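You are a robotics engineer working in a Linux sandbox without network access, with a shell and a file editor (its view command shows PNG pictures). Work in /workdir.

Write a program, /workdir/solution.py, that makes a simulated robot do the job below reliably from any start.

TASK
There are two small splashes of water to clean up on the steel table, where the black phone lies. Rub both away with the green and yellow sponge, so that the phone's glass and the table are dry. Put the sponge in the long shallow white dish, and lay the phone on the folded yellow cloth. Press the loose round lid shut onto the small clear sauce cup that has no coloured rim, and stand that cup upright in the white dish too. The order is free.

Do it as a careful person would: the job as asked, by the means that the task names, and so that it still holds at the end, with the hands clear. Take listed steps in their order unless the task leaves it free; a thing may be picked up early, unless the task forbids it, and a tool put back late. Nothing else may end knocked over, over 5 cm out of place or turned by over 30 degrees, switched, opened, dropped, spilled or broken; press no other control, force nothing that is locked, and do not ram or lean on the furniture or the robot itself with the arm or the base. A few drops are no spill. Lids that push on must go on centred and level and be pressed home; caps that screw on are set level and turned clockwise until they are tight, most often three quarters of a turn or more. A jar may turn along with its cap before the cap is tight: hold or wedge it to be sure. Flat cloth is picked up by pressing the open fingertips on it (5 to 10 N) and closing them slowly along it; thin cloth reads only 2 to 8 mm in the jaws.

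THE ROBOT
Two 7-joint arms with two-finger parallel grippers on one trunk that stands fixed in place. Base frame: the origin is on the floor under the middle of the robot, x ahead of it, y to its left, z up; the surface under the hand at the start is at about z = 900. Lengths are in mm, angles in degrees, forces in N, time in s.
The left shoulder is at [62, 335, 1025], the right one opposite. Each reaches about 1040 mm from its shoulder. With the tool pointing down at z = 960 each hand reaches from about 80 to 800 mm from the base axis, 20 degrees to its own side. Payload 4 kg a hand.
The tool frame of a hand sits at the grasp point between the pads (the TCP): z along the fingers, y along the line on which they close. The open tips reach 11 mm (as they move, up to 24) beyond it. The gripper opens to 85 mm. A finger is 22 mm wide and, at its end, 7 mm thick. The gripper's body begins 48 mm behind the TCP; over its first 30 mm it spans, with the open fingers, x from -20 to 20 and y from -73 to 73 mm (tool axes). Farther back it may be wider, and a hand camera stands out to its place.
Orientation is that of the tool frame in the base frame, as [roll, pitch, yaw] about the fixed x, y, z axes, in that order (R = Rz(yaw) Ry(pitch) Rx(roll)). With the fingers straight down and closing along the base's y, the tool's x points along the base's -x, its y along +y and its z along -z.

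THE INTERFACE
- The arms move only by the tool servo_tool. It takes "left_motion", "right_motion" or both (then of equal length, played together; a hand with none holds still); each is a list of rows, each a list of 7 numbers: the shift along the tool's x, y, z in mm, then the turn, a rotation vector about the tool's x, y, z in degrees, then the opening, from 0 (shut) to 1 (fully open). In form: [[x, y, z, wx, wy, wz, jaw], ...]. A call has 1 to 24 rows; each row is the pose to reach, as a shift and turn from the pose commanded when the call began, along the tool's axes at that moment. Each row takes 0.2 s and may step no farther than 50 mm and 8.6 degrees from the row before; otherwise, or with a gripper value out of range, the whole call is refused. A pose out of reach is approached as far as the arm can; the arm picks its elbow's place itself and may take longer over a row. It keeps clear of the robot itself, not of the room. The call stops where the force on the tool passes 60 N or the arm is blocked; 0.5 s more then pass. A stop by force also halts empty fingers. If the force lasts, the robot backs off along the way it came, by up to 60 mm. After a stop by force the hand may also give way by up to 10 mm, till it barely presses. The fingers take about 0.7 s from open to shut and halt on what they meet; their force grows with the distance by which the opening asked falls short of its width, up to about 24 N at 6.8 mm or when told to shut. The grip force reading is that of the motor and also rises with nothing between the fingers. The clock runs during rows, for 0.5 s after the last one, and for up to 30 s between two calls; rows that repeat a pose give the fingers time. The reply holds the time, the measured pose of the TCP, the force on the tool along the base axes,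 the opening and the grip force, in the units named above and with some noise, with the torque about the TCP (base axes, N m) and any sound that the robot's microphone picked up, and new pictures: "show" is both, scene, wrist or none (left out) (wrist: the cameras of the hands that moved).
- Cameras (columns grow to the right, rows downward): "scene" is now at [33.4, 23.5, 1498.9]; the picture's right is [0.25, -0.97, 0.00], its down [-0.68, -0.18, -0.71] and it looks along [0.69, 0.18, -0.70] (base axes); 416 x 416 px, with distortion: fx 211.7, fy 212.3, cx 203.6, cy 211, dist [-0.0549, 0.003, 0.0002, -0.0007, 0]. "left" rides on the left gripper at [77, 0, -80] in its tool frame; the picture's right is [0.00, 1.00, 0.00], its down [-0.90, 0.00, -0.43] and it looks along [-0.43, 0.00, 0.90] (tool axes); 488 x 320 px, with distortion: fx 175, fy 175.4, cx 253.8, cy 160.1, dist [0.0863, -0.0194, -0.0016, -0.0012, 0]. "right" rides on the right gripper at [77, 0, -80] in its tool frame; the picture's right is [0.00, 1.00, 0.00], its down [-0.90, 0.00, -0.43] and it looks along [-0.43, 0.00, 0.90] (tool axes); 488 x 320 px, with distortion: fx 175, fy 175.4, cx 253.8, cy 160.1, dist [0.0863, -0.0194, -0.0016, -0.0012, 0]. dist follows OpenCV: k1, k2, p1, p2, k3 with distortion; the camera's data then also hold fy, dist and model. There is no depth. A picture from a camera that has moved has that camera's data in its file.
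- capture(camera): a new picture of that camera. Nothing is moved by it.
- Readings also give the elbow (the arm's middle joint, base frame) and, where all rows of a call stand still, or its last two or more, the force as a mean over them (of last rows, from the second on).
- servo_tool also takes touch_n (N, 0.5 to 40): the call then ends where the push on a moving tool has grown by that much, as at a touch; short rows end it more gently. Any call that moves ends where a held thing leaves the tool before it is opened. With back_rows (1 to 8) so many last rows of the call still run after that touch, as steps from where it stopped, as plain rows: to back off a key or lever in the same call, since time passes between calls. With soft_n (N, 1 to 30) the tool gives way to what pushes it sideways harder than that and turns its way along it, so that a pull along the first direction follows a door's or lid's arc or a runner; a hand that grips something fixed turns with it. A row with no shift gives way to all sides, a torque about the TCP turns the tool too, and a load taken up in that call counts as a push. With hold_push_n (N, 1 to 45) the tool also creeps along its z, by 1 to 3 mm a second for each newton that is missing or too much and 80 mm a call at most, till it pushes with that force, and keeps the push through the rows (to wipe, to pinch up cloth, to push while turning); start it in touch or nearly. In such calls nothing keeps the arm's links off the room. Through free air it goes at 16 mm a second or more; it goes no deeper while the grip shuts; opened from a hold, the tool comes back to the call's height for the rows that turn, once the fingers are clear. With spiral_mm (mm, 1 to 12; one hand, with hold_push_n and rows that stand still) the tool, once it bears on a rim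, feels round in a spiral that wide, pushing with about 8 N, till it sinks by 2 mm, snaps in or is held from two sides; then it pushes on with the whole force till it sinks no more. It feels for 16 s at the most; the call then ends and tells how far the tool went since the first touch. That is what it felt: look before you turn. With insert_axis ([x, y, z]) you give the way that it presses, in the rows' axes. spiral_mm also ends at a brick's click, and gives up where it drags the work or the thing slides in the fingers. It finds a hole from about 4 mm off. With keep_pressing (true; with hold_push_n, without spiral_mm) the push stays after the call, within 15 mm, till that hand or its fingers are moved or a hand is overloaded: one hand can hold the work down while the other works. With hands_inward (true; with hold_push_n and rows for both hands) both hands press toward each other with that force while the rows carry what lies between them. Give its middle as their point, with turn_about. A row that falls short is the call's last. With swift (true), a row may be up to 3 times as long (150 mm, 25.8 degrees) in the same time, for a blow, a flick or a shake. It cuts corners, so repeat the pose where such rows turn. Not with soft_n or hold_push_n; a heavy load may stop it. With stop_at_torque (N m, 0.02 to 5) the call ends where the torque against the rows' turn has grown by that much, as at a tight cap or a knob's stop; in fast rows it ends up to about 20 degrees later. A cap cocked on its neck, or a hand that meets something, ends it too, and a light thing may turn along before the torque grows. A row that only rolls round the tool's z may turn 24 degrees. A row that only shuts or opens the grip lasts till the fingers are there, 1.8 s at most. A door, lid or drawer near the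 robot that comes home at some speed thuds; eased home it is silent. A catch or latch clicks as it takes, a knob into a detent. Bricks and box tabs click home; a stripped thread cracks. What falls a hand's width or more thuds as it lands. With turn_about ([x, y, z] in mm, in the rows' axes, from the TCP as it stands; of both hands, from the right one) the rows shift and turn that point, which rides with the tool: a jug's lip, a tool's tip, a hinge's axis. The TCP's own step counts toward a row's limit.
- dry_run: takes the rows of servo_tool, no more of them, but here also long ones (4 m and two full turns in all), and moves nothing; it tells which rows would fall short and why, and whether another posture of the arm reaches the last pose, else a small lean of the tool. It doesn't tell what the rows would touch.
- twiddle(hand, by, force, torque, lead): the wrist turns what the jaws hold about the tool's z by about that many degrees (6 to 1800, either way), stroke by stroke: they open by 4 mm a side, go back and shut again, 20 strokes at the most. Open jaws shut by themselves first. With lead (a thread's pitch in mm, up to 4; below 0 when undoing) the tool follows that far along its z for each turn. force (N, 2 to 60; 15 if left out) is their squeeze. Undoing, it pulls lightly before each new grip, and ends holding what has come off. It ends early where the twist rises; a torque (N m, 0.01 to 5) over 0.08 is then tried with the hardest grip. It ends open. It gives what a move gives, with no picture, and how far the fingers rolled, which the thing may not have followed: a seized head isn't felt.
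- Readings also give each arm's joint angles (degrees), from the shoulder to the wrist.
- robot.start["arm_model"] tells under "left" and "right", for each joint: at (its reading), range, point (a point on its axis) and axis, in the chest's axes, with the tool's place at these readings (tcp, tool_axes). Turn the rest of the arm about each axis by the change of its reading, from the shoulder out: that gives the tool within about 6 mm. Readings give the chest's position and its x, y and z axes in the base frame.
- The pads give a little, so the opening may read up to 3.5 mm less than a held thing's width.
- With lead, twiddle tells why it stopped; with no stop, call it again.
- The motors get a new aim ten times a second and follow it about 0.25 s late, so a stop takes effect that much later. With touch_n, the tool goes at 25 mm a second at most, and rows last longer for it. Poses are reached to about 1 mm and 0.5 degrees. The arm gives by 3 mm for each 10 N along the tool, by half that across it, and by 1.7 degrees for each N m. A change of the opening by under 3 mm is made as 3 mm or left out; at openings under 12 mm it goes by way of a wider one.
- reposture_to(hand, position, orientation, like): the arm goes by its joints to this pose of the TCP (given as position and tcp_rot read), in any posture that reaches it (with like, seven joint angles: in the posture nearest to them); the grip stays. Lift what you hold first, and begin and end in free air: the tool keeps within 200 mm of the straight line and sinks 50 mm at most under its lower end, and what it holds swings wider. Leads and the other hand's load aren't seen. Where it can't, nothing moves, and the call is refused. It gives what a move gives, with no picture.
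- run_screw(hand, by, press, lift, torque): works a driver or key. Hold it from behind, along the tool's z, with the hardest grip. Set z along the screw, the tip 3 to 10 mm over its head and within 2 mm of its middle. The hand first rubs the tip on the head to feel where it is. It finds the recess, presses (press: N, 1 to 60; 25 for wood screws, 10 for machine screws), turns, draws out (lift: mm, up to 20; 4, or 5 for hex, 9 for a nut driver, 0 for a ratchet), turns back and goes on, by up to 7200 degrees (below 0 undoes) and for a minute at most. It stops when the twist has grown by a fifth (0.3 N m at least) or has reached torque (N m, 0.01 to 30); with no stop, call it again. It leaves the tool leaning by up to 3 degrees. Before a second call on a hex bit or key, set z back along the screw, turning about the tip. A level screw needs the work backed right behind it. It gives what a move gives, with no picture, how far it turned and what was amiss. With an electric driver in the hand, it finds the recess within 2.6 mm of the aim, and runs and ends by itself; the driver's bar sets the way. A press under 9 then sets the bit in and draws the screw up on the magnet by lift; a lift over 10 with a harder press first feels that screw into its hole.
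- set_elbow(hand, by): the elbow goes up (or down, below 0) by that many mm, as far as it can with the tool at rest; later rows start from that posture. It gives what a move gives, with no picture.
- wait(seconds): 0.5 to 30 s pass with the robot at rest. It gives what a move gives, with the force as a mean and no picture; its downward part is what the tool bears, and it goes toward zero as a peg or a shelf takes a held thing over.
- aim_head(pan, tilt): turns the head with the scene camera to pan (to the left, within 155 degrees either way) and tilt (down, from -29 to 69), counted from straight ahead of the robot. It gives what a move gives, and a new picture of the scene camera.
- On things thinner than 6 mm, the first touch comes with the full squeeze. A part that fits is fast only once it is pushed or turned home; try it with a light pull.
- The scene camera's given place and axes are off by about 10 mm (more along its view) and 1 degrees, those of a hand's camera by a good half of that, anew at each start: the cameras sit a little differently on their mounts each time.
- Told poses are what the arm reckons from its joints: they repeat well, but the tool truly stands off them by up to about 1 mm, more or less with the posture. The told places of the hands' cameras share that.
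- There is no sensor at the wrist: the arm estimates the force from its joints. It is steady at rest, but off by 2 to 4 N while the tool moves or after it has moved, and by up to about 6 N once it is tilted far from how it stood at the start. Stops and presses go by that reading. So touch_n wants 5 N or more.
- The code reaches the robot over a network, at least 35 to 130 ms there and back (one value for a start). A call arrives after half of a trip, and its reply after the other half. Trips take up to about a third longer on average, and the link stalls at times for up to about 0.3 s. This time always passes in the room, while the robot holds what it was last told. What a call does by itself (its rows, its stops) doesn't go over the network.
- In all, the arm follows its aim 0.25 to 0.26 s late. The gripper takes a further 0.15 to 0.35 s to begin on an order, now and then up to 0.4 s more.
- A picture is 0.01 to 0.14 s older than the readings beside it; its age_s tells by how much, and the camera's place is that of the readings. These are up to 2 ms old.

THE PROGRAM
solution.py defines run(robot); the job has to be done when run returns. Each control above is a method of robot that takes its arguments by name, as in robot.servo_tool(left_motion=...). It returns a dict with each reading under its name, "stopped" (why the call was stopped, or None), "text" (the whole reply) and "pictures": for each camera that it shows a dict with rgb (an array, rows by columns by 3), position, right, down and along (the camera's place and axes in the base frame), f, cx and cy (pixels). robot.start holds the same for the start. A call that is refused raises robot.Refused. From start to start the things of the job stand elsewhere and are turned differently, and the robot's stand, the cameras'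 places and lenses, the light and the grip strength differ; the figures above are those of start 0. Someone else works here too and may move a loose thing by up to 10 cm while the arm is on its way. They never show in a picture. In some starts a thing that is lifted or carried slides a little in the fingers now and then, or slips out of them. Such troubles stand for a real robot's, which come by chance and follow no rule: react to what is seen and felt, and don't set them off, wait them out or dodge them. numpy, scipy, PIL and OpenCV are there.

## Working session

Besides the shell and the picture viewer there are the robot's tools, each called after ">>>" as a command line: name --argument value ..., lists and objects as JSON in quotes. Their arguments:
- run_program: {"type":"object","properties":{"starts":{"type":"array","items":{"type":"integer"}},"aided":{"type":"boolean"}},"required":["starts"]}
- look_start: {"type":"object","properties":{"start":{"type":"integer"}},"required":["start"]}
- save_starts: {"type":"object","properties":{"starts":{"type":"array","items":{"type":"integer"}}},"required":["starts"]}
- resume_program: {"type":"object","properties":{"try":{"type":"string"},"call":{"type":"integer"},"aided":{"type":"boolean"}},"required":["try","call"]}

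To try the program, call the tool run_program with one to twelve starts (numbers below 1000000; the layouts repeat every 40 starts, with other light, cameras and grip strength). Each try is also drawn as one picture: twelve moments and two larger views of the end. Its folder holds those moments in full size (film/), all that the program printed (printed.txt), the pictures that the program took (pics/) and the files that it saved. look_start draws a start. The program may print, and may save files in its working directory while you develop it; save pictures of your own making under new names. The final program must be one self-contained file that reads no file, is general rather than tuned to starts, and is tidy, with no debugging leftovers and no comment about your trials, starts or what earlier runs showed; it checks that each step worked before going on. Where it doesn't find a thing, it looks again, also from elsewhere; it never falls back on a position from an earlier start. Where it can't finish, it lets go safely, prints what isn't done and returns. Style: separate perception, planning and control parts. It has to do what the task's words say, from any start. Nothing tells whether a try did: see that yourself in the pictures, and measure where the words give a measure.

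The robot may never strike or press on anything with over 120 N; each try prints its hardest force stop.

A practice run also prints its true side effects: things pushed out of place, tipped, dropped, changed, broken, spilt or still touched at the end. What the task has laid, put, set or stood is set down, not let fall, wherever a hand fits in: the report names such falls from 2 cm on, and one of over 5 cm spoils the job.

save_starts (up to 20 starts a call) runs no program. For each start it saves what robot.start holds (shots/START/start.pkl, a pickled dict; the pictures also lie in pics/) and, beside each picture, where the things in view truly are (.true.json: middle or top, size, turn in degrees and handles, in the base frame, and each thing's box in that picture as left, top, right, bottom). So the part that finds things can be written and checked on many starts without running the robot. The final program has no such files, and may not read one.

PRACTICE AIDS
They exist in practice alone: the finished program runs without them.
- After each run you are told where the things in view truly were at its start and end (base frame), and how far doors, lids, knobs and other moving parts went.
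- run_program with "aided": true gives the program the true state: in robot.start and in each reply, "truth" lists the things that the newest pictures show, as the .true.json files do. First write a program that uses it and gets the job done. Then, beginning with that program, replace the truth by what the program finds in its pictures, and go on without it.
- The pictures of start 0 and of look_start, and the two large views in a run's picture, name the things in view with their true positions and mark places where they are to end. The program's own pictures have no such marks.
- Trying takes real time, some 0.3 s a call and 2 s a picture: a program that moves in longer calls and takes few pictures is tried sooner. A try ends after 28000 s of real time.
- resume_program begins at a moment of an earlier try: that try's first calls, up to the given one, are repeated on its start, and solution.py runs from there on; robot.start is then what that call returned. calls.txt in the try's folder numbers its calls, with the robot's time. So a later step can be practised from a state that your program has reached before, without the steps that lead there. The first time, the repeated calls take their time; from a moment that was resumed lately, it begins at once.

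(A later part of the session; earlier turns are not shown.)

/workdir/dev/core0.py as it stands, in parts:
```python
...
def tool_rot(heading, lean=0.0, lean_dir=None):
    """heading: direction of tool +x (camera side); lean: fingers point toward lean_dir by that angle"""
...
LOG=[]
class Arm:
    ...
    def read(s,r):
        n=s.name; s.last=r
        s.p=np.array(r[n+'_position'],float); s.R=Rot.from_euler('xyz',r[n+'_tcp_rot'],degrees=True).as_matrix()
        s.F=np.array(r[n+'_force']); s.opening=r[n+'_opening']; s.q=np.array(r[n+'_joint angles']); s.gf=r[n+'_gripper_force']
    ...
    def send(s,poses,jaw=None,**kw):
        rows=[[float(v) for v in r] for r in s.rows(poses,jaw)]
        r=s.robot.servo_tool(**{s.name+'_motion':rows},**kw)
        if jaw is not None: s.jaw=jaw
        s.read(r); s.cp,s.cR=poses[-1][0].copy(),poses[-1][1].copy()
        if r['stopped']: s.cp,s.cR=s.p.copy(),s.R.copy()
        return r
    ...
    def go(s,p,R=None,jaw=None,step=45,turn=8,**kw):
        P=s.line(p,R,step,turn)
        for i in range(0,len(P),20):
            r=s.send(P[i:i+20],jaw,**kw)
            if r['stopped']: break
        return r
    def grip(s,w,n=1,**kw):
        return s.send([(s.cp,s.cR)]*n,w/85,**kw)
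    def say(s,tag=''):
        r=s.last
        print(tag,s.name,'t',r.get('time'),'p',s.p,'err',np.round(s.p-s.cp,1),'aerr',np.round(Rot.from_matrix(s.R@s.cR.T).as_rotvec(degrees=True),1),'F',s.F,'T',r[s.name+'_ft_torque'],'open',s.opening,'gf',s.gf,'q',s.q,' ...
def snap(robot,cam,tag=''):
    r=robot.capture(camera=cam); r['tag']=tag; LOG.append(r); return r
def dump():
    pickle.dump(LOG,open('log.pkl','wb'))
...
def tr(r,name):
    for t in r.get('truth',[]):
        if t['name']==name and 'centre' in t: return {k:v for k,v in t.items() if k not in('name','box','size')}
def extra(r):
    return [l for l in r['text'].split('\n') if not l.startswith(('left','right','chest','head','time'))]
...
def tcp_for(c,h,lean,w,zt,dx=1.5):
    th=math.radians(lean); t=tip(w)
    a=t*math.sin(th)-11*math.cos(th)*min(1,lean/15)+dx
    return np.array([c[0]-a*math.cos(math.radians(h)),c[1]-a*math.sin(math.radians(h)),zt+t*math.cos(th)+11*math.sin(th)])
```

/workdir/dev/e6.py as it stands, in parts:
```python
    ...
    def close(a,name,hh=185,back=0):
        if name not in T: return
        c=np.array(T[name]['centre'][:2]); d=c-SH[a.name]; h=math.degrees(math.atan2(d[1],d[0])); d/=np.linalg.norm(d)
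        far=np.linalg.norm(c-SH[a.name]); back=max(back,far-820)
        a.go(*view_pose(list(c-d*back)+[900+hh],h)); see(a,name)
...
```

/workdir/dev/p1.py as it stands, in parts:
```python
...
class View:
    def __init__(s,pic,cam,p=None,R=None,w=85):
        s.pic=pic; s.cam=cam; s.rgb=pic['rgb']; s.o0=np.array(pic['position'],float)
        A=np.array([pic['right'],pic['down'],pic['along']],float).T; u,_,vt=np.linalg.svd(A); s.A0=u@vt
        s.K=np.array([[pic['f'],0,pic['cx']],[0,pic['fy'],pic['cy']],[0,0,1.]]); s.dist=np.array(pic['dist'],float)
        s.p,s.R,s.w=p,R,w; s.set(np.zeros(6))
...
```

View /workdir/dev/v.png

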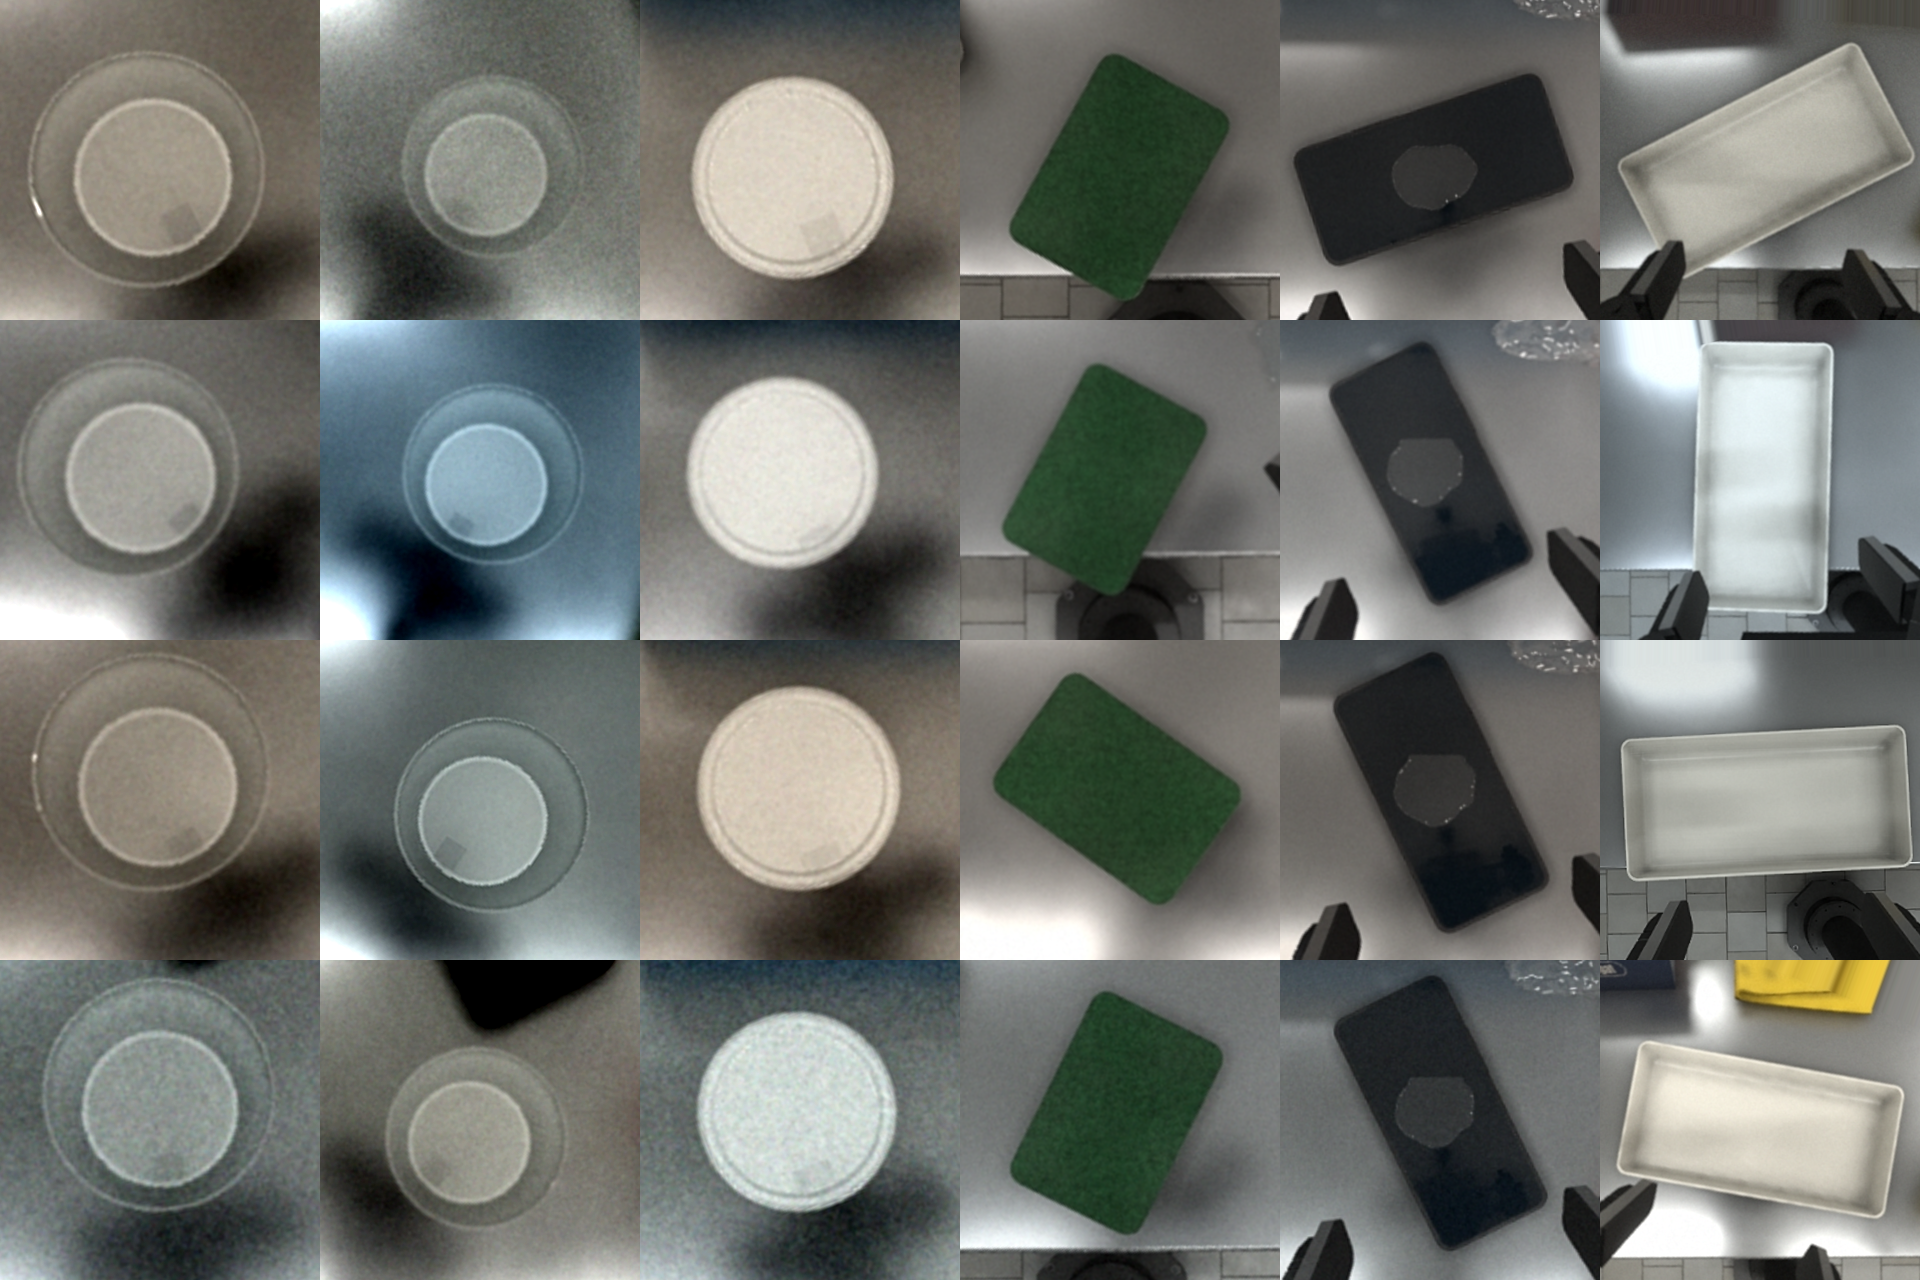

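```bash
mkdir -p /workdir/src; cd /workdir/src; cat > 10_model.py <<'E'
"""Dry the phone and the table with the sponge, shut the sauce cup, and put everything away.

The file has five parts: the models of the hand and the things, perception, planning, control and
the job itself.  Lengths are in mm, angles in degrees, forces in N, all in the robot's base frame.
"""
import math
from dataclasses import dataclass, replace

import cv2
import numpy as np
from scipy.optimize import least_squares
from scipy.spatial.transform import Rotation

# ======================================================================================
# Models
# ======================================================================================

TABLE = 900.0
WORK_AREA = (300.0, 960.0, -400.0, 640.0)  # x from, x to, y from, y to
FULL_OPENING = 85.0
FINGER_HALF_WIDTH = 11.0
CAMERA_IN_TOOL = np.array([77.0, 0.0, -80.0])
CAMERA_LEAN = 25.5  # with this lean of the tool the hand camera looks straight down
UP = np.array([0.0, 0.0, 1.0])


@dataclass(frozen=True)
class Shape:
    """A thing's outline from above (a rounded rectangle or a circle) and how it shows."""
    name: str
    half_length: float
    half_width: float
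    corner: float
    height: float      # of the whole thing
    top: float         # height of the outline
    foot: float        # height of the outline where the side wall faces the camera
    tone: str          # the measure in which the inside exceeds the outside
    least_score: float

    @property
    def round(self):
        return self.corner >= self.half_length


SPONGE = Shape("sponge", 45.0, 31.0, 7.0, 32.0, 32.0, 32.0, "green", 0.40)
PHONE = Shape("phone", 78.0, 37.0, 9.0, 9.0, 8.0, 1.0, "dark", 0.40)
DISH = Shape("dish", 130.0, 65.0, 10.0, 25.0, 24.5, 24.5, "light", 0.35)
LID = Shape("lid", 37.5, 37.5, 37.5, 9.5, 8.0, 1.0, "light", 0.35)
CUP = Shape("cup", 29.0, 29.0, 29.0, 39.0, 1.5, 1.5, "light", 0.22)
CLOTH = Shape("cloth", 82.0, 82.0, 8.0, 21.0, 14.0, 14.0, "yellow", 0.0)


@dataclass(frozen=True)
class Thing:
    """Where a thing is: its middle, the direction of its length and the level it stands on."""
    shape: Shape
    xy: np.ndarray
    yaw: float = 0.0
    base: float = TABLE
    score: float = 1.0

    def distance(self, points):
        """Signed distance of points from the outline, negative inside."""
        shape = self.shape
        local = np.abs((np.asarray(points)[..., :2] - self.xy) @ turn2(self.yaw))
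        over = local - [shape.half_length - shape.corner, shape.half_width - shape.corner]
        return (np.linalg.norm(np.maximum(over, 0), axis=-1)
                + np.minimum(over.max(axis=-1), 0) - shape.corner)

    def outline(self, spacing):
        """Points on the outline, and their outward normals."""
        shape = self.shape
        flat = np.array([shape.half_length, shape.half_width]) - shape.corner
        points, normals = [], []
        for quarter in range(4):
            corner = flat * np.sign(direction(90 * quarter + 45))
            steps = max(2, round(shape.corner * math.pi / 2 / spacing))
            for angle in 90 * (quarter + (np.arange(steps) + 0.5) / steps):
                normals.append(direction(angle))
                points.append(corner + shape.corner * normals[-1])
            side = flat * np.sign(direction(90 * quarter + 135)) - corner
            steps = round(np.linalg.norm(side) / spacing)
            for part in (np.arange(steps) + 0.5) / max(steps, 1):
                normals.append(direction(90 * quarter + 90))
                points.append(corner + part * side + shape.corner * normals[-1])
        turn = turn2(self.yaw)
        return self.xy + np.array(points) @ turn.T, np.array(normals) @ turn.T


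def direction(angle):
    return np.array([math.cos(math.radians(angle)), math.sin(math.radians(angle))])


def bearing(vector):
    return math.degrees(math.atan2(vector[1], vector[0]))


def wrap(angle, period=360.0):
    return (angle + period / 2) % period - period / 2


def turn2(angle):
    return np.array([direction(angle), direction(angle + 90)]).T


def at_height(xy, z):
    xy = np.asarray(xy, float)
    return np.concatenate([xy, np.broadcast_to(z, xy.shape[:-1])[..., None]], axis=-1)


def tool_axes(heading, lean):
    """Tool axes with the camera's side toward `heading` and the fingers leaning that way too."""
    ahead, tilt = at_height(direction(heading), 0.0), math.radians(lean)
    x = ahead * math.cos(tilt) + UP * math.sin(tilt)
    z = ahead * math.sin(tilt) - UP * math.cos(tilt)
    return np.array([x, np.cross(z, x), z]).T


def tip_reach(opening):
    """How far the fingertips reach beyond the TCP; they swing on links as they close."""
    link = 57.15
    return 24.2 - link + math.sqrt(link ** 2 - (opening / 2 - 5) ** 2)

E
cat > 20_perception.py <<'E'

# ======================================================================================
# Perception
# ======================================================================================

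class View:
    """A picture from a hand camera, with the camera's pose corrected for its true mount."""

    def __init__(self, hand, picture, tcp, axes, opening):
        self.hand, self.tcp, self.tool, self.opening = hand, tcp, axes, opening
        self.rgb = np.ascontiguousarray(picture["rgb"])
        self.told_origin = np.array(picture["position"], float)
        told = np.array([picture["right"], picture["down"], picture["along"]], float).T
        self.told_axes = Rotation.from_matrix(told).as_matrix()
        self.matrix = np.array([[picture["f"], 0, picture["cx"]],
                                [0, picture.get("fy", picture["f"]), picture["cy"]], [0, 0, 1.0]])
        self.dist = np.array(picture.get("dist", np.zeros(5)), float)
        self.set_mount(np.zeros(6))

    def pose(self, mount):
        """The camera's origin and axes for a mount error (shift and turn, in its own axes)."""
        turn = Rotation.from_rotvec(np.radians(mount[3:])).as_matrix()
        return self.told_origin + self.told_axes @ mount[:3], self.told_axes @ turn

    def set_mount(self, mount):
        self.origin, self.axes = self.pose(mount)
        self.clear = self._clear_of_fingers()

    def _clear_of_fingers(self):
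        tip, half = tip_reach(self.opening), self.opening / 2
        pad = [(12, half, tip), (-12, half, tip), (12, half + 10, tip),
               (12, half, tip - 38), (-12, half, tip - 38), (14, half + 20, tip - 38)]
        links = [(20, half - 8, tip - 38), (-20, half - 8, tip - 38), (20, half + 22, tip - 36),
                 (20, 78, -65), (20, 8, -70), (-20, 8, -70)]
        body = [(36, 0, -66), (36, 40, -66), (-20, 0, -66), (-20, 40, -66)]
        clear = np.ones(self.rgb.shape[:2], np.uint8)
        for part in (pad, links, body):
            for side in (-1, 1):
                corners = self.tcp + (np.array(part, float) * [1, side, 1]) @ self.tool.T
                hull = cv2.convexHull(np.stack(self.project(corners), -1).astype(np.int32))
                cv2.fillConvexPoly(clear, hull, 0)
        return cv2.erode(clear, np.ones((9, 9), np.uint8))

    def project(self, points):
        local = (points - self.origin) @ self.axes
        depth = np.maximum(local[..., 2], 1e-3)
        x, y = np.clip(local[..., 0] / depth, -9, 9), np.clip(local[..., 1] / depth, -9, 9)
        k1, k2, p1, p2, k3 = self.dist
        r2 = np.minimum(x * x + y * y, 3.2)
        radial = 1 + r2 * (k1 + r2 * (k2 + r2 * k3))
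        u = x * radial + 2 * p1 * x * y + p2 * (r2 + 2 * x * x)
        v = y * radial + p1 * (r2 + 2 * y * y) + 2 * p2 * x * y
        return ((self.matrix[0, 0] * u + self.matrix[0, 2]).astype(np.float32),
                (self.matrix[1, 1] * v + self.matrix[1, 2]).astype(np.float32))

    def sample(self, points):
        """Colours at a 2-D array of points, and which of the points are in clear view."""
        u, v = self.project(points)
        colours = cv2.remap(self.rgb.astype(np.float32), u, v, cv2.INTER_CUBIC,
                            borderMode=cv2.BORDER_REPLICATE)
        return np.maximum(colours, 0), cv2.remap(self.clear, u, v, cv2.INTER_NEAREST) > 0


class Grid:
    """A level raster over a part of the table; rows run along x, columns along y."""

    def __init__(self, area, cell):
        self.cell = cell
        xs, ys = np.arange(area[0], area[1], cell), np.arange(area[2], area[3], cell)
        self.xy = np.stack(np.meshgrid(xs, ys, indexing="ij"), -1)

    @classmethod
    def around(cls, xy, radius, cell):
        return cls((xy[0] - radius, xy[0] + radius, xy[1] - radius, xy[1] + radius), cell)

    def render(self, view, z):
        return view.sample(at_height(self.xy, z))


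def tone(colours, kind):
    """One number for each colour, free of the exposure."""
    red, green, blue = np.moveaxis(np.log(colours + 10.0), -1, 0)
    if kind == "green":
        return green - red
    if kind == "yellow":
        return np.minimum(red, green) - blue
    light = (red + 2 * green + blue) / 4
    return light if kind == "light" else -light


def blur(image, sigma):
    return cv2.GaussianBlur(image, (0, 0), sigma)


def slopes(image):
    return np.stack([cv2.Sobel(image, cv2.CV_32F, 0, 1), cv2.Sobel(image, cv2.CV_32F, 1, 0)], -1) / 8


def edge_field(views, grid, z, kind):
    """Directions of the sharp edges at height z, averaged over the views, and how well seen.

    The steel's soft highlights are filtered out, and what is left of them moves between views.
    """
    total = np.zeros(grid.xy.shape, np.float32)
    count = np.zeros(grid.xy.shape[:2], np.float32)
    for view in views:
        colours, seen = grid.render(view, z)
        level = tone(colours, kind)
        slope = slopes(blur(level, 0.9) - 0.8 * blur(level, 3.0))
        slope /= np.linalg.norm(slope, axis=-1, keepdims=True) + 0.012
        total += slope * seen[..., None]
        count += seen
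    return total / np.maximum(count, 1)[..., None], np.minimum(count, 1)


def match_outline(views, shape, grid, yaws, base=TABLE, allowed=None):
    """The place on the grid where the shape's outline is best borne out by the views."""
    field, seen = edge_field(views, grid, base + shape.top, shape.tone)
    half = math.ceil(math.hypot(shape.half_length, shape.half_width) / grid.cell) + 1
    best = None
    for yaw in yaws:
        points, normals = Thing(shape, np.zeros(2), yaw).outline(grid.cell / 2)
        cells = tuple(np.round(points / grid.cell).astype(int).T + half)
        kernels = np.zeros((3, 2 * half + 1, 2 * half + 1), np.float32)
        for kernel, weights in zip(kernels, (-normals[:, 0], -normals[:, 1], 1.0)):
            np.add.at(kernel, cells, weights / len(points))
        along_x, along_y, share = (
            cv2.filter2D(layer, -1, kernel, borderType=cv2.BORDER_CONSTANT)
            for layer, kernel in zip((field[..., 0], field[..., 1], seen), kernels))
        scores = (along_x + along_y) / np.maximum(share, 0.75)
        if allowed is not None:
            scores[~allowed] = -1
        peak = np.unravel_index(scores.argmax(), scores.shape)
        if best is None or scores[peak] > best.score:
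            best = Thing(shape, grid.xy[peak], float(yaw), base, float(scores[peak]))
    return best


def trace_outline(view, thing, reach):
    """Edge points within `reach` of the thing's outline: rays in camera axes, and their heights."""
    shape = thing.shape
    points, normals = thing.outline(2.5)
    wall_seen = np.sum((view.origin[:2] - points) * normals, axis=1) > 0
    heights = thing.base + np.where(wall_seen, shape.foot, shape.top)
    pixel = (view.origin[2] - thing.base - shape.top) / view.matrix[0, 0]
    step, margin = pixel / 4, 8
    offsets = step * np.arange(-math.ceil(reach / step) - margin, math.ceil(reach / step) + margin + 1)
    lines = points[:, None] + normals[:, None] * offsets[:, None]
    colours, seen = view.sample(at_height(lines, heights[:, None]))
    level = cv2.GaussianBlur(tone(colours, shape.tone), (0, 0), 2.5, sigmaY=0.7)
    fall = -np.gradient(level, axis=1) * 4
    peak = fall[:, margin:-margin].argmax(axis=1) + margin
    before, top, after = (fall[np.arange(len(points)), peak + k] for k in (-1, 0, 1))
    good = seen.all(axis=1) & (top > 0.012) & (top >= before) & (top >= after)
    offset = offsets[peak] + step * 0.5 * (after - before) / np.maximum(2 * top - before - after, 1e-9)
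    edge = at_height(points + normals * offset[:, None], heights)[good]
    return (edge - view.origin) @ view.axes, heights[good]


def on_level(origin, axes, rays, heights):
    rays = rays @ axes.T
    return origin[:2] + rays[:, :2] * ((heights - origin[2]) / rays[:, 2])[:, None]


def moved(thing, change):
    return replace(thing, xy=thing.xy + change[:2], yaw=thing.yaw + change[2])


def refine(views, thing):
    """Fit the thing's place to its edges, to a fraction of a pixel."""
    for reach in (4.0, 2.5):
        edge = np.concatenate([on_level(view.origin, view.axes, *trace_outline(view, thing, reach))
                               for view in views])
        if len(edge) < 20:
            break

        def misfit(change):
            return np.append(moved(thing, change).distance(edge) - change[3], change / [20, 20, 20, 0.5])

        thing = moved(thing, least_squares(misfit, np.zeros(4), loss="cauchy", f_scale=0.5).x)
    return thing


def find(views, shape, grid, base=TABLE, others=(), yaws=None):
    """The thing of that shape in the grid's area, away from the other things, or None."""
    if yaws is None:
        yaws = [0.0] if shape.round else np.arange(0, 180, 90 * grid.cell / shape.half_length)
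    allowed = np.ones(grid.xy.shape[:2], bool)
    for other in others:
        allowed &= other.distance(grid.xy) > 0.6 * shape.half_width
    thing = match_outline(views, shape, grid, yaws, base, allowed)
    return refine(views, thing) if thing.score >= shape.least_score else None


def calibrate(views, things):
    """The mount errors of the hand cameras, from how the things' outlines shift between views."""
    hands = sorted({view.hand for view in views})
    sightings = []
    for view in views:
        for index, thing in enumerate(things):
            grid = Grid.around(thing.xy, math.hypot(thing.shape.half_length, thing.shape.half_width) + 30, 2.5)
            near = np.linalg.norm(grid.xy - thing.xy, axis=-1) < 22
            local = match_outline([view], thing.shape, grid, thing.yaw + np.array([-2, 0, 2]), allowed=near)
            if local.score > 0.8 * thing.shape.least_score:
                sightings.append((view, index, refine([view], local)))

    def unpack(values):
        mounts = dict(zip(hands, values[:6 * len(hands)].reshape(-1, 6)))
        return mounts, values[6 * len(hands):].reshape(-1, 4)

    def misfit(values):
        mounts, changes = unpack(values)
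        poses = {view: view.pose(mounts[view.hand]) for view in views}
        parts = [moved(things[index], changes[index]).distance(on_level(*poses[view], *edge))
                 - changes[index][3] for view, index, edge in edges]
        parts += [mount / [5, 5, 5, 0.5, 0.5, 0.5] for mount in mounts.values()]
        return np.concatenate(parts + [(changes / [30, 30, 10, 0.5]).ravel()])

    edges = [(view, index, trace_outline(view, local, 2.5)) for view, index, local in sightings]
    values = np.zeros(6 * len(hands) + 4 * len(things))
    for scale in (4.0, 0.7):
        values = least_squares(misfit, values, loss="cauchy", f_scale=scale, max_nfev=25).x
    return unpack(values)[0]

E
cd ../dev; cat > h.py <<'E'
import pickle,glob,sys,time
exec(open('/workdir/src/10_model.py').read()); exec(open('/workdir/src/20_perception.py').read())
np.set_printoptions(suppress=True,linewidth=200,precision=2)
NAMES={'sponge':'sponge','phone':'mobile phone','dish':'ladle rest','lid':'sauce cup lid','cup':'sauce cup','cloth':'folded cleaning cloth'}
def load(d):
    L=pickle.load(open(d+'/log.pkl','rb')); V=[]; T={}
    for r in L[1:]:
        cam=list(r['pictures'])[0]
        for t in r['truth']:
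            if 'centre' in t: T[t['name']]=t
        if cam=='scene': continue
        v=View(cam,r['pictures'][cam],r['p'],r['R'],r['open']); v.tag=r['tag']; V.append(v)
    return V,T
def err(th,T):
    if th is None: return 'NONE'
    t=T[NAMES[th.shape.name]]; s=f"{th.shape.name} {th.score:.2f} {np.round(th.xy-t['centre'][:2],1)}"
    if 'yaw' in t and not th.shape.round: s+=f" {wrap(th.yaw-t['yaw']-90,180):.1f}"
    return s
def show(im): return np.clip(im,0,255).astype('u1')[::-1,::-1]
E
cat > t1.py <<'E'
from h import *
for d in sorted(glob.glob('../runs/009_*')):
    V,T=load(d); S=[v for v in V if v.tag=='survey']; t0=time.time()
    G=Grid(WORK_AREA,5.0); th=[find(S,s,G) for s in (SPONGE,PHONE,DISH,LID)]
    print(d,'coarse',*[err(t,T) for t in th],sep=' | ')
    t1=time.time(); M=calibrate(S,[t for t in th if t]); t2=time.time()
    for v in V: v.set_mount(M[v.hand])
    print('  ',M)
    G=Grid(WORK_AREA,2.5); th=[find(S,s,G) for s in (SPONGE,PHONE,DISH,LID,CUP)]
    print('   fine',*[err(t,T) for t in th],sep=' | ')
    o=[]
    for t in th:
        if t is None: continue
        for v in V:
            if v.tag==NAMES[t.shape.name]: o.append(err(find([v],t.shape,Grid.around(t.xy,200,2.0)),T))
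    print('   close',*o,sep=' | ')
    print('   t',round(t1-t0,1),round(t2-t1,1),round(time.time()-t2,1))
E
python3 t1.py
```

```text
../runs/009_start0 | coarse | sponge 0.81 [-3.5  0.2] | phone 0.85 [-8.1  3. ] -0.4 | dish 0.54 [ 0.  -2.5] 0.2 | lid 0.65 [-5.6 -2.1]
   {'left': array([-4.02,  0.21, -4.59,  0.12, -0.34,  0.35]), 'right': array([ 4.66, -2.69,  0.86,  0.37,  0.22,  0.09])}
   fine | sponge 0.83 [-0.2 -0.3] | phone 0.76 [-1.2  0.1] -0.5 | dish 0.71 [ 0.2 -0.1] -0.4 | lid 0.73 [ 0.5 -1. ] | cup 0.38 [  88.4 -113.8]
   close | sponge 0.86 [-0.9 -0.8] | phone 0.92 [-0.4 -0.6] -0.6 | dish 0.82 [ 0.6 -0. ] -0.4 | lid 0.87 [-0.8 -0.6] | cup 0.74 [-0.5 -0.4] | cup 0.72 [ 0.7 -1.1]
   t 4.4 6.4 31.0
../runs/009_start1 | coarse | sponge 0.64 [-0.7 -3.2] | phone 0.56 [1.1 8.7] -3.3 | dish 0.57 [ 4.2 -6.4] 0.2 | lid 0.57 [ 209.1 -282.3]
   {'left': array([ 3.41, 13.24, -4.77,  1.89, -1.56,  0.49]), 'right': array([ 3.34,  6.48, -9.59, -0.41,  0.2 ,  0.32])}
   fine | sponge 0.83 [ 0.7 -0.1] | phone 0.77 [-0.6  0.5] 0.1 | dish 0.69 [ 2.3 -0.9] -0.1 | lid 0.68 [-0.  -0.7] | cup 0.63 [ 469.4 -416.3]
   close | sponge 0.87 [-1.3 -0.2] | phone 0.92 [-1.5  0.3] -0.1 | dish 0.68 [ 0.2 -0.6] -0.3 | lid 0.83 [-1.3  0.4] | NONE | NONE
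   t 3.5 3.9 28.3
../runs/009_start13 | coarse | sponge 0.69 [ 1.1 -2.5] | phone 0.70 [2.8 0.2] -0.6 | dish 0.46 [-4.4  2.9] 0.8 | lid 0.61 [5.1 1.3]
   {'left': array([-3.73, -4.15,  6.57, -0.32, -0.37,  0.62]), 'right': array([-2.52,  5.66,  1.72,  0.3 ,  0.19, -0.37])}
   fine | sponge 0.80 [-0.1  0.5] | phone 0.77 [0.3 1.1] -0.2 | dish 0.71 [-1.   0.3] 0.2 | lid 0.77 [0.5 0.4] | cup 0.38 [ 101.8 -167.9]
   close | sponge 0.85 [-0.3 -1.1] | phone 0.92 [-0.3  0.8] -0.0 | dish 0.91 [-1.  -0.3] 0.3 | lid 0.86 [-0.7  0.7] | cup 0.71 [-0.4  0.5] | cup 0.77 [-0.7 -1.4]
   t 3.2 5.1 27.0
../runs/009_start3 | coarse | sponge 0.65 [-3.7  3.5] | phone 0.55 [157.7 -64.8] 69.2 | NONE | lid 0.63 [2.6 6.3]
   {'left': array([-5.8 , -1.83, -4.34,  1.11,  0.67, -0.12]), 'right': array([ 1.93, -2.03, -3.61, -1.52, -0.07,  0.4 ])}
   fine | sponge 0.78 [ 0.4 -0.9] | phone 0.65 [-0.7 -1.4] -0.1 | dish 0.51 [-0.2 -1. ] -0.0 | lid 0.80 [ 0.7 -1.4] | cup 0.36 [180.2   9.6]
   close | sponge 0.84 [ 2.  -0.7] | phone 0.92 [ 1.7 -2.6] -0.2 | dish 0.83 [-1.2 -1.1] 0.2 | lid 0.87 [ 1.6 -1.2] | cup 0.71 [ 1.9 -2.1] | cup 0.68 [-0.1  0.1]
   t 3.2 2.4 27.4
../runs/009_start4 | coarse | sponge 0.75 [0.6 5.8] | phone 0.68 [3.2 2.4] -1.0 | dish 0.39 [221.1 360.7] -19.2 | lid 0.62 [ 3.9 -0.5]
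   {'left': array([ 2.89, -2.14, -4.45, -0.64,  0.21, -0.36]), 'right': array([ 6.3 ,  3.45,  8.97, -0.18,  0.19, -0.5 ])}
   fine | sponge 0.84 [-0.1  0.1] | phone 0.88 [ 0.1 -0.8] -0.4 | dish 0.51 [-0.1  0.7] 0.2 | lid 0.72 [ 1.8 -1.1] | cup 0.42 [ 121.8 -106.1]
   close | sponge 0.82 [-1.2 -1.5] | phone 0.93 [-0.5 -0.2] -0.3 | dish 0.59 [ 1.8 -2. ] 0.3 | lid 0.84 [-0.7 -0.5] | cup 0.75 [-0.6 -0.3] | cup 0.63 [ 2.4 -1.5]
   t 3.3 3.9 26.8
../runs/009_start8 | coarse | sponge 0.68 [1.7 2.9] | phone 0.59 [-12.2   9.2] 2.7 | dish 0.44 [-1.5 -0.5] 0.3 | lid 0.69 [-7.  -0.1]
   {'left': array([ 0.03, -5.79, -4.47, -0.45,  0.02,  0.3 ]), 'right': array([  7.3 ,  -2.94, -21.42,   0.11,  -0.69,   0.24])}
   fine | sponge 0.83 [ 0.6 -1.2] | phone 0.82 [ 0.5 -2.7] 0.1 | dish 0.68 [ 1.6 -0.3] -0.1 | lid 0.79 [ 1.2 -2. ] | cup 0.41 [ 124.9 -151.6]
   close | sponge 0.83 [ 1.2 -3.2] | phone 0.92 [ 0.5 -2.3] -0.4 | dish 0.85 [ 1.6 -0.9] -0.2 | lid 0.85 [ 0.7 -2.5] | cup 0.73 [ 1.1 -2.4] | cup 0.76 [ 0.7 -1.8]
   t 3.3 4.1 31.4
```

```bash
cd /workdir; sed -n 12,22p runs/007_start0/calls.txt | tr '\n' ';'; cat > dev/e7.py <<'E'
def run(robot):
    L=Arm(robot,'left'); R=Arm(robot,'right'); R.jaw=74/85
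    V=tool_rot(22,28)
    def st():
        r=snap(robot,'right'); a,b=tr(r,'sauce cup lid'),tr(r,'sauce cup'); return a,b
    for off in [(8,0),(0,7),(-6,0),(0,-5),(4,0),(0,4),(-3,0),(0,2)]:
        R.go([R.cp[0],R.cp[1],963],V,step=5)
        a,b=st(); d=np.array(b['centre'][:2])+off-np.array(a['centre'][:2])
        R.go(R.cp+[d[0],d[1],0],V); a,b=st()
        o=np.array(a['centre'][:2])-b['centre'][:2]
        R.go(R.cp+[0,0,-22],V,step=1,touch_n=5); z=R.p[2]; ex=extra(R.last)[1:]
        a,b=st(); print(off,o,'touch',z,a['centre'],a['tilt'],b['centre'],b['tilt'],ex)
        R.go(R.cp+[0,0,-13],V,step=0.8); ex=extra(R.last)
        a,b=st(); print('   push',R.p[2],R.F,a['centre'],a['tilt'],b['centre'],b['tilt'],ex)
        if ex: break
E
cat dev/core0.py dev/e7.py > solution.py
```

```text
12 22.2 s servo_tool;13 22.3 s capture;14 23.6 s servo_tool;15 24.7 s servo_tool;16 24.7 s capture;17 26.1 s servo_tool;18 26.2 s capture;19 27.0 s servo_tool;20 27.0 s capture;21 30.6 s servo_tool;22 30.7 s capture;
```

>>> resume_program --try "runs/007_start0" --call 17 --aided true

```text
start 0: the program ran to its end; ended at 103 s after 64 calls; force stops 0; side effects: sauce cup/cap is still touched; picture: runs/010_start0/film.png
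truly, at the start (base frame, mm): sponge middle [489.0, 93.0, 916.0]; ladle rest top [548.0, 311.0, 904.0], turned 27.0 degrees; sauce cup middle [674.0, -34.0, 920.0], turned 93.0 degrees; ladle rest middle [548.0, 311.0, 912.0], turned 27.0 degrees; mobile phone middle [781.0, -188.0, 904.0], turned 19.0 degrees; folded cleaning cloth middle [780.0, 155.0, 910.0], turned -90.0 degrees; lid side flap middle [640.0, -332.0, 933.0], turned to 15.7 degrees (shut 104.0, open 0.0); box lid middle [615.0, -444.0, 916.0], turned to 7.8 degrees (shut 98.0, open 0.0); fried-chicken box middle [699.0, -465.0, 987.0], turned 80.0 degrees
truly, at the end (base frame, mm): sponge middle [489.0, 93.0, 916.0]; ladle rest top [548.0, 311.0, 904.0], turned 27.0 degrees; sauce cup middle [679.0, -35.0, 919.0], turned 92.0 degrees; ladle rest middle [548.0, 311.0, 912.0], turned 27.0 degrees; mobile phone middle [781.0, -188.0, 904.0], turned 19.0 degrees; folded cleaning cloth middle [780.0, 155.0, 910.0], turned -90.0 degrees; sauce cup lid middle [679.0, -35.0, 938.0], turned -90.0 degrees; lid side flap middle [640.0, -332.0, 933.0], turned to 15.7 degrees (shut 104.0, open 0.0); lid side flap middle [874.0, 275.0, 1016.0], turned to -0.0 degrees (shut 101.0, open 0.0); bag of plastic spoons middle [1068.0, -74.0, 945.0], turned -90.0 degrees; bag of plastic spoons middle [1068.0, 27.0, 945.0], turned -90.0 degrees; cutlery tray middle [1068.0, -124.0, 950.0], turned -90.0 degrees; lid side flap middle [845.0, -413.0, 964.0], turned to 1.9 degrees (shut 104.0, open 0.0); box lid middle [615.0, -444.0, 916.0], turned to 7.8 degrees (shut 98.0, open 0.0); fried-chicken box middle [699.0, -465.0, 987.0], turned 80.0 degrees; rice meal box middle [785.0, 395.0, 929.0], turned -88.0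 degrees
truly, parts that move: lid side flap turns from 104 (shut) to 0 (open) degrees: 15.7 at the start, 15.7 to 15.7 on the way, 15.7 at the end; box lid turns from 98 (shut) to 0 (open) degrees: 7.8 at the start, 7.8 to 7.8 on the way, 7.8 at the end; box lid turns from 98 (shut) to 0 (open) degrees: 98.4 at the start, 98.4 to 98.4 on the way, 98.4 at the end; lid side flap turns from 104 (shut) to 0 (open) degrees: 15.7 at the start, 15.7 to 15.7 on the way, 15.7 at the end; box lid turns from 98 (shut) to 0 (open) degrees: 7.8 at the start, 7.8 to 7.8 on the way, 7.8 at the end; box lid turns from 98 (shut) to 0 (open) degrees: 9.8 at the start, 9.8 to 9.8 on the way, 9.8 at the end; lid side flap turns from 104 (shut) to 0 (open) degrees: 1.3 at the start, 1.3 to 1.3 on the way, 1.3 at the end; lid side flap turns from 104 (shut) to 0 (open) degrees: 3.6 at the start, 3.6 to 3.6 on the way, 3.6 at the end
(8, 0) [ 9. -1.] touch 955.9 [683.0, -34.0, 944.0] 2 [674.0, -34.0, 920.0] 0 []
   push 953.0 [-0.1  1.4 10.9] [684.0, -32.0, 941.0] 9 [674.0, -34.0, 919.0] 1 []
(0, 7) [1. 7.] touch 956.7 [675.0, -30.0, 945.0] 3 [673.0, -37.0, 921.0] 3 []
   push 954.9 [-1.  -0.2 13.4] [675.0, -29.0, 943.0] 2 [673.0, -36.0, 920.0] 1 []
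(-6, 0) [-7. -1.] touch 955.3 [665.0, -37.0, 944.0] 1 [671.0, -37.0, 920.0] 0 []
   push 951.9 [ 1.3 -0.1 13.1] [666.0, -37.0, 941.0] 7 [672.0, -36.0, 919.0] 1 []
(0, -5) [-6.  0.] touch 953.3 [670.0, -42.0, 942.0] 7 [682.0, -40.0, 920.0] 0 []
   push 951.5 [ 1.2  1.2 14.8] [672.0, -42.0, 941.0] 9 [683.0, -39.0, 919.0] 0 []
(4, 0) [4. 0.] touch 954.8 [686.0, -39.0, 944.0] 1 [680.0, -39.0, 920.0] 1 []
   push 951.7 [-0.4  0.9 11.8] [686.0, -38.0, 942.0] 7 [681.0, -39.0, 920.0] 2 []
(0, 4) [1. 4.] touch 953.4 [681.0, -37.0, 943.0] 7 [678.0, -38.0, 920.0] 0 []
   push 948.9 [1.9 0.9 9.5] [681.0, -36.0, 939.0] 1 [681.0, -36.0, 919.0] 0 []
(-3, 0) [-3.  0.] touch 953.7 [678.0, -37.0, 944.0] 0 [680.0, -37.0, 920.0] 1 []
   push 948.7 [ 0.7 -1.4  9.3] [678.0, -37.0, 939.0] 0 [679.0, -37.0, 919.0] 0 []
(0, 2) [0. 2.] touch 949.2 [678.0, -36.0, 939.0] 0 [677.0, -36.0, 920.0] 0 []
   push 947.5 [ 0.7  1.  11.5] [679.0, -35.0, 938.0] 0 [679.0, -35.0, 919.0] 0 ['heard: snap']
```

```bash
cd /workdir; tail -2 runs/006_start0/calls.txt; cat > dev/e8.py <<'E'
def run(robot):
    L=Arm(robot,'left'); R=Arm(robot,'right'); R.jaw=45/85
    V=tool_rot(11,10)
    def ph(tag=''):
        r=snap(robot,'right',tag); t=tr(r,'mobile phone'); print(tag,t); return t
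    u=np.array([-math.sin(math.radians(19)),math.cos(math.radians(19)),0])
    c=np.array([776,-189,0.])
    for z in [941,938,935]:
        R.go(c+[0,0,970],V); R.go(c+[0,0,z],V,step=5); R.say('on phone')
        P=[(c+[0,0,z]+u*30*math.sin(a),V) for a in np.arange(1,16)*2*math.pi/12]
        R.send(P); R.say('wipe')
        R.go(R.cp+[0,0,30],V); t=ph()
        R.go(np.array([776,-189,970.]),V)
    V=tool_rot(0)
    look=lambda tag:(R.go([400,-20,1000],tool_rot(0,25)),snap(robot,'right',tag))
    look('before')
    R.go([520,-20,960],V); R.go([520,-20,927],V,step=5); R.say('press'); robot.wait(seconds=3)
    R.go([520,-20,960],V); look('after')
    R.go([520,60,960],V); R.go([520,60,935],V,step=5); R.grip(85,2); R.go([520,60,1000],V)
    print(tr(snap(robot,'right'),'sponge'))
    # pull the phone
    R.go([700,-200,1000],tool_rot(19,22)); t=ph('pre')
    h=t['yaw']; n=np.array([math.cos(math.radians(h)),math.sin(math.radians(h)),0]); V=tool_rot(h,22)
    c=np.array(t['centre']); p=tcp_for(c+n*(37+14),h,22,85,902.5,dx=0)
    R.go(p+[0,0,30],V); R.go(p,V,step=5); R.say('hook'); ph('hook')
    R.go(p-n*100,V,step=10); R.say('pulled'); t=ph('pulled')
    R.go(R.cp+n*8,V); R.go(R.cp+[0,0,60],V); t=ph()
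    h=t['yaw']-90; V=tool_rot(h,32); p=tcp_for(t['centre'],h,32,74,901,dx=3)
    R.go(p+[0,0,70],V); R.go(p+[0,0,15],V); R.go(p,V,step=4); R.say('down'); ph('down')
    R.grip(60,2); R.say('grip'); ph('grip'); R.go(p+[0,0,60],V,step=8); R.say('lift'); ph('lift')
    V=tool_rot(35,32); p=tcp_for([780,155],35,32,74,901,dx=3)
    R.go(p+[0,0,60],V,step=25,turn=5); R.say('over'); ph('over')
    R.go(p+[0,0,5],V,step=2,touch_n=5); R.say('touch'); ph('touch')
    R.grip(85,2); R.say('open'); ph('open'); R.go(R.cp+[-20,-15,60],V,step=8); ph('end'); print(tr(LOG[-1],'folded cleaning cloth'))
    dump()
E
cat dev/core0.py dev/e8.py > solution.py
```

```text
78 114.8 s servo_tool
79 114.8 s capture
```

>>> resume_program --try "runs/006_start0" --call 78 --aided true

```text
start 0: the program ran to its end; ended at 195 s after 58 calls; force stops 0; side effects: none; picture: runs/011_start0/film.png
truly, at the start (base frame, mm): sponge middle [489.0, 93.0, 916.0]; ladle rest top [548.0, 311.0, 904.0], turned 27.0 degrees; sauce cup middle [674.0, -34.0, 920.0], turned 93.0 degrees; ladle rest middle [548.0, 311.0, 912.0], turned 27.0 degrees; mobile phone middle [781.0, -188.0, 904.0], turned 19.0 degrees; folded cleaning cloth middle [780.0, 155.0, 910.0], turned -90.0 degrees; lid side flap middle [640.0, -332.0, 933.0], turned to 15.7 degrees (shut 104.0, open 0.0); box lid middle [615.0, -444.0, 916.0], turned to 7.8 degrees (shut 98.0, open 0.0); fried-chicken box middle [699.0, -465.0, 987.0], turned 80.0 degrees
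truly, at the end (base frame, mm): sponge middle [522.0, 59.0, 916.0]; ladle rest top [548.0, 311.0, 904.0], turned 27.0 degrees; sauce cup middle [674.0, -34.0, 920.0], turned 93.0 degrees; ladle rest middle [548.0, 311.0, 912.0], turned 27.0 degrees; mobile phone middle [779.0, 153.0, 925.0], turned 125.0 degrees; folded cleaning cloth middle [780.0, 155.0, 910.0], turned -90.0 degrees; lid side flap middle [874.0, 275.0, 1016.0], turned to -0.0 degrees (shut 101.0, open 0.0); sauce cup lid middle [830.0, -20.0, 905.0], turned -90.0 degrees; rice meal box middle [785.0, 395.0, 929.0], turned -88.0 degrees; box lid middle [871.0, 398.0, 1025.0], turned to -8.0 degrees (shut 97.0, open 0.0); bag of plastic spoons middle [1068.0, 27.0, 945.0], turned -90.0 degrees; lid side flap middle [865.0, 520.0, 1016.0], turned to -0.0 degrees (shut 101.0, open 0.0); cutlery tray middle [1068.0, -124.0, 950.0], turned -90.0 degrees; small steel pan middle [1100.0, 380.0, 932.0], turned -87.0 degrees; corner tab middle [718.0, 569.0, 901.0], turned to 0.0 degrees (shut 88.0, open 0.0); side wall panel middle [803.0, 569.0, 901.0], turned to -0.0 degrees (shut 77.0, open 0.0)
truly, parts that move: lid side flap turns from 104 (shut) to 0 (open) degrees: 15.7 at the start, 15.7 to 15.7 on the way, 15.7 at the end; box lid turns from 98 (shut) to 0 (open) degrees: 7.8 at the start, 7.8 to 7.8 on the way, 7.8 at the end; lid side flap turns from 101 (shut) to 0 (open) degrees: -0 at the start, -0 to -0 on the way, -0 at the end; lid side flap turns from 104 (shut) to 0 (open) degrees: 15.7 at the start, 15.7 to 15.7 on the way, 15.7 at the end; lid side flap turns from 104 (shut) to 0 (open) degrees: 0 at the start, 0 to 0 on the way, 0 at the end; lid side flap turns from 101 (shut) to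 0 (open) degrees: -0 at the start, -0 to -0 on the way, -0 at the end; lid side flap turns from 104 (shut) to 0 (open) degrees: 1.9 at the start, 1.9 to 1.9 on the way, 1.9 at the end; box lid turns from 98 (shut) to 0 (open) degrees: 7.8 at the start, 7.8 to 7.8 on the way, 7.8 at the end
4.0, 904.0], 'yaw': 20.0, 'tilt': 0, 'foot_top_z': [900.0, 909.0]}
pulled right t 169.1 p [ 718.9 -149.5  914.9] err [-0.1 -0.9 -1.2] aerr [-0.2 -0.1 -0.1] F [ 2.3  2.4 -0.3] T [-0.12, 0.35, 0.0] open 84.8 gf 0.0 q [11.1 42.6 -6.2 72.7  3.5 42.9  3.1] stop None
pulled {'centre': [675.0, -164.0, 904.0], 'yaw': 20.0, 'tilt': 0, 'foot_top_z': [900.0, 909.0]}
 {'centre': [675.0, -164.0, 904.0], 'yaw': 20.0, 'tilt': 0, 'foot_top_z': [900.0, 909.0]}
down right t 176.7 p [ 674.6 -163.9  918. ] err [ 0.  -1.1 -1. ] aerr [-0.2 -0.1 -0. ] F [1.9 1.5 3. ] T [0.1, 0.36, -0.05] open 84.8 gf 0.0 q [ 41.8  56.3  31.7  53.    6.4  76.7 -94.2] stop None
down {'centre': [675.0, -164.0, 904.0], 'yaw': 20.0, 'tilt': 0, 'foot_top_z': [900.0, 909.0]}
grip right t 178.1 p [ 674.6 -163.7  918.5] err [ 0.  -0.9 -0.5] aerr [-0.2 -0.1 -0. ] F [2.  2.6 4.3] T [0.11, 0.73, -0.22] open 74.0 gf 24.0 q [ 41.8  56.3  31.7  52.8   6.4  76.8 -94.2] stop None
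grip {'centre': [675.0, -164.0, 905.0], 'yaw': 20.0, 'tilt': 0, 'foot_top_z': [900.0, 909.0]}
lift right t 180.3 p [ 674.7 -164.3  978.9] err [ 0.1 -1.5 -0.1] aerr [-0.1 -0.2 -0.1] F [ 0.1  0.6 -2.5] T [0.06, 0.16, -0.11] open 74.0 gf 23.8 q [ 40.7  53.7  32.   46.5   6.9  84.6 -91.2] stop None
lift {'centre': [675.0, -165.0, 965.0], 'yaw': 20.0, 'tilt': 0, 'foot_top_z': [960.0, 969.0]}
over right t 186.7 p [778.3 153.2 977.8] err [-0.6 -1.1 -1.2] aerr [ 0.1 -0.1  0.1] F [-1.   0.7 -3. ] T [-0.07, -0.2, -0.12] open 74.0 gf 24.1 q [33.2 69.7 -5.   7.7  4.1 70.5  1.2] stop None
over {'centre': [779.0, 153.0, 964.0], 'yaw': 125.0, 'tilt': 0, 'foot_top_z': [959.0, 968.0]}
touch right t 191.6 p [778.1 153.3 938.6] err [0. 0. 0.] aerr [0. 0. 0.] F [1.1 0.6 0.9] T [-0.12, 0.4, 0.12] open 74.0 gf 23.9 q [32.8 67.1 -5.1 20.9  4.3 60.   0.6] stop stopped in row 20 (right hand): the force on the tool changed by as much as was asked; the commanded pose now lies on the row's line, as far along as the tool got
touch {'centre': [778.0, 153.0, 925.0], 'yaw': 125.0, 'tilt': 0, 'foot_top_z': [920.0, 929.0]}
open right t 193.0 p [778.8 153.3 938.6] err [0.7 0.  0. ] aerr [0. 0. 0.] F [0.3 0.6 1.3] T [-0.11, 0.28, 0.03] open 85.1 gf 0.0 q [32.7 67.4 -5.1 20.2  4.3 60.4  0.7] stop None
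open {'centre': [779.0, 153.0, 925.0], 'yaw': 125.0, 'tilt': 0, 'foot_top_z': [920.0, 929.0]}
end {'centre': [779.0, 153.0, 925.0], 'yaw': 125.0, 'tilt': 0, 'foot_top_z': [920.0, 929.0]}
{'centre': [780.0, 155.0, 910.0], 'yaw': -90.0, 'tilt': 0, 'foot_top_z': [899.0, 921.0]}
```

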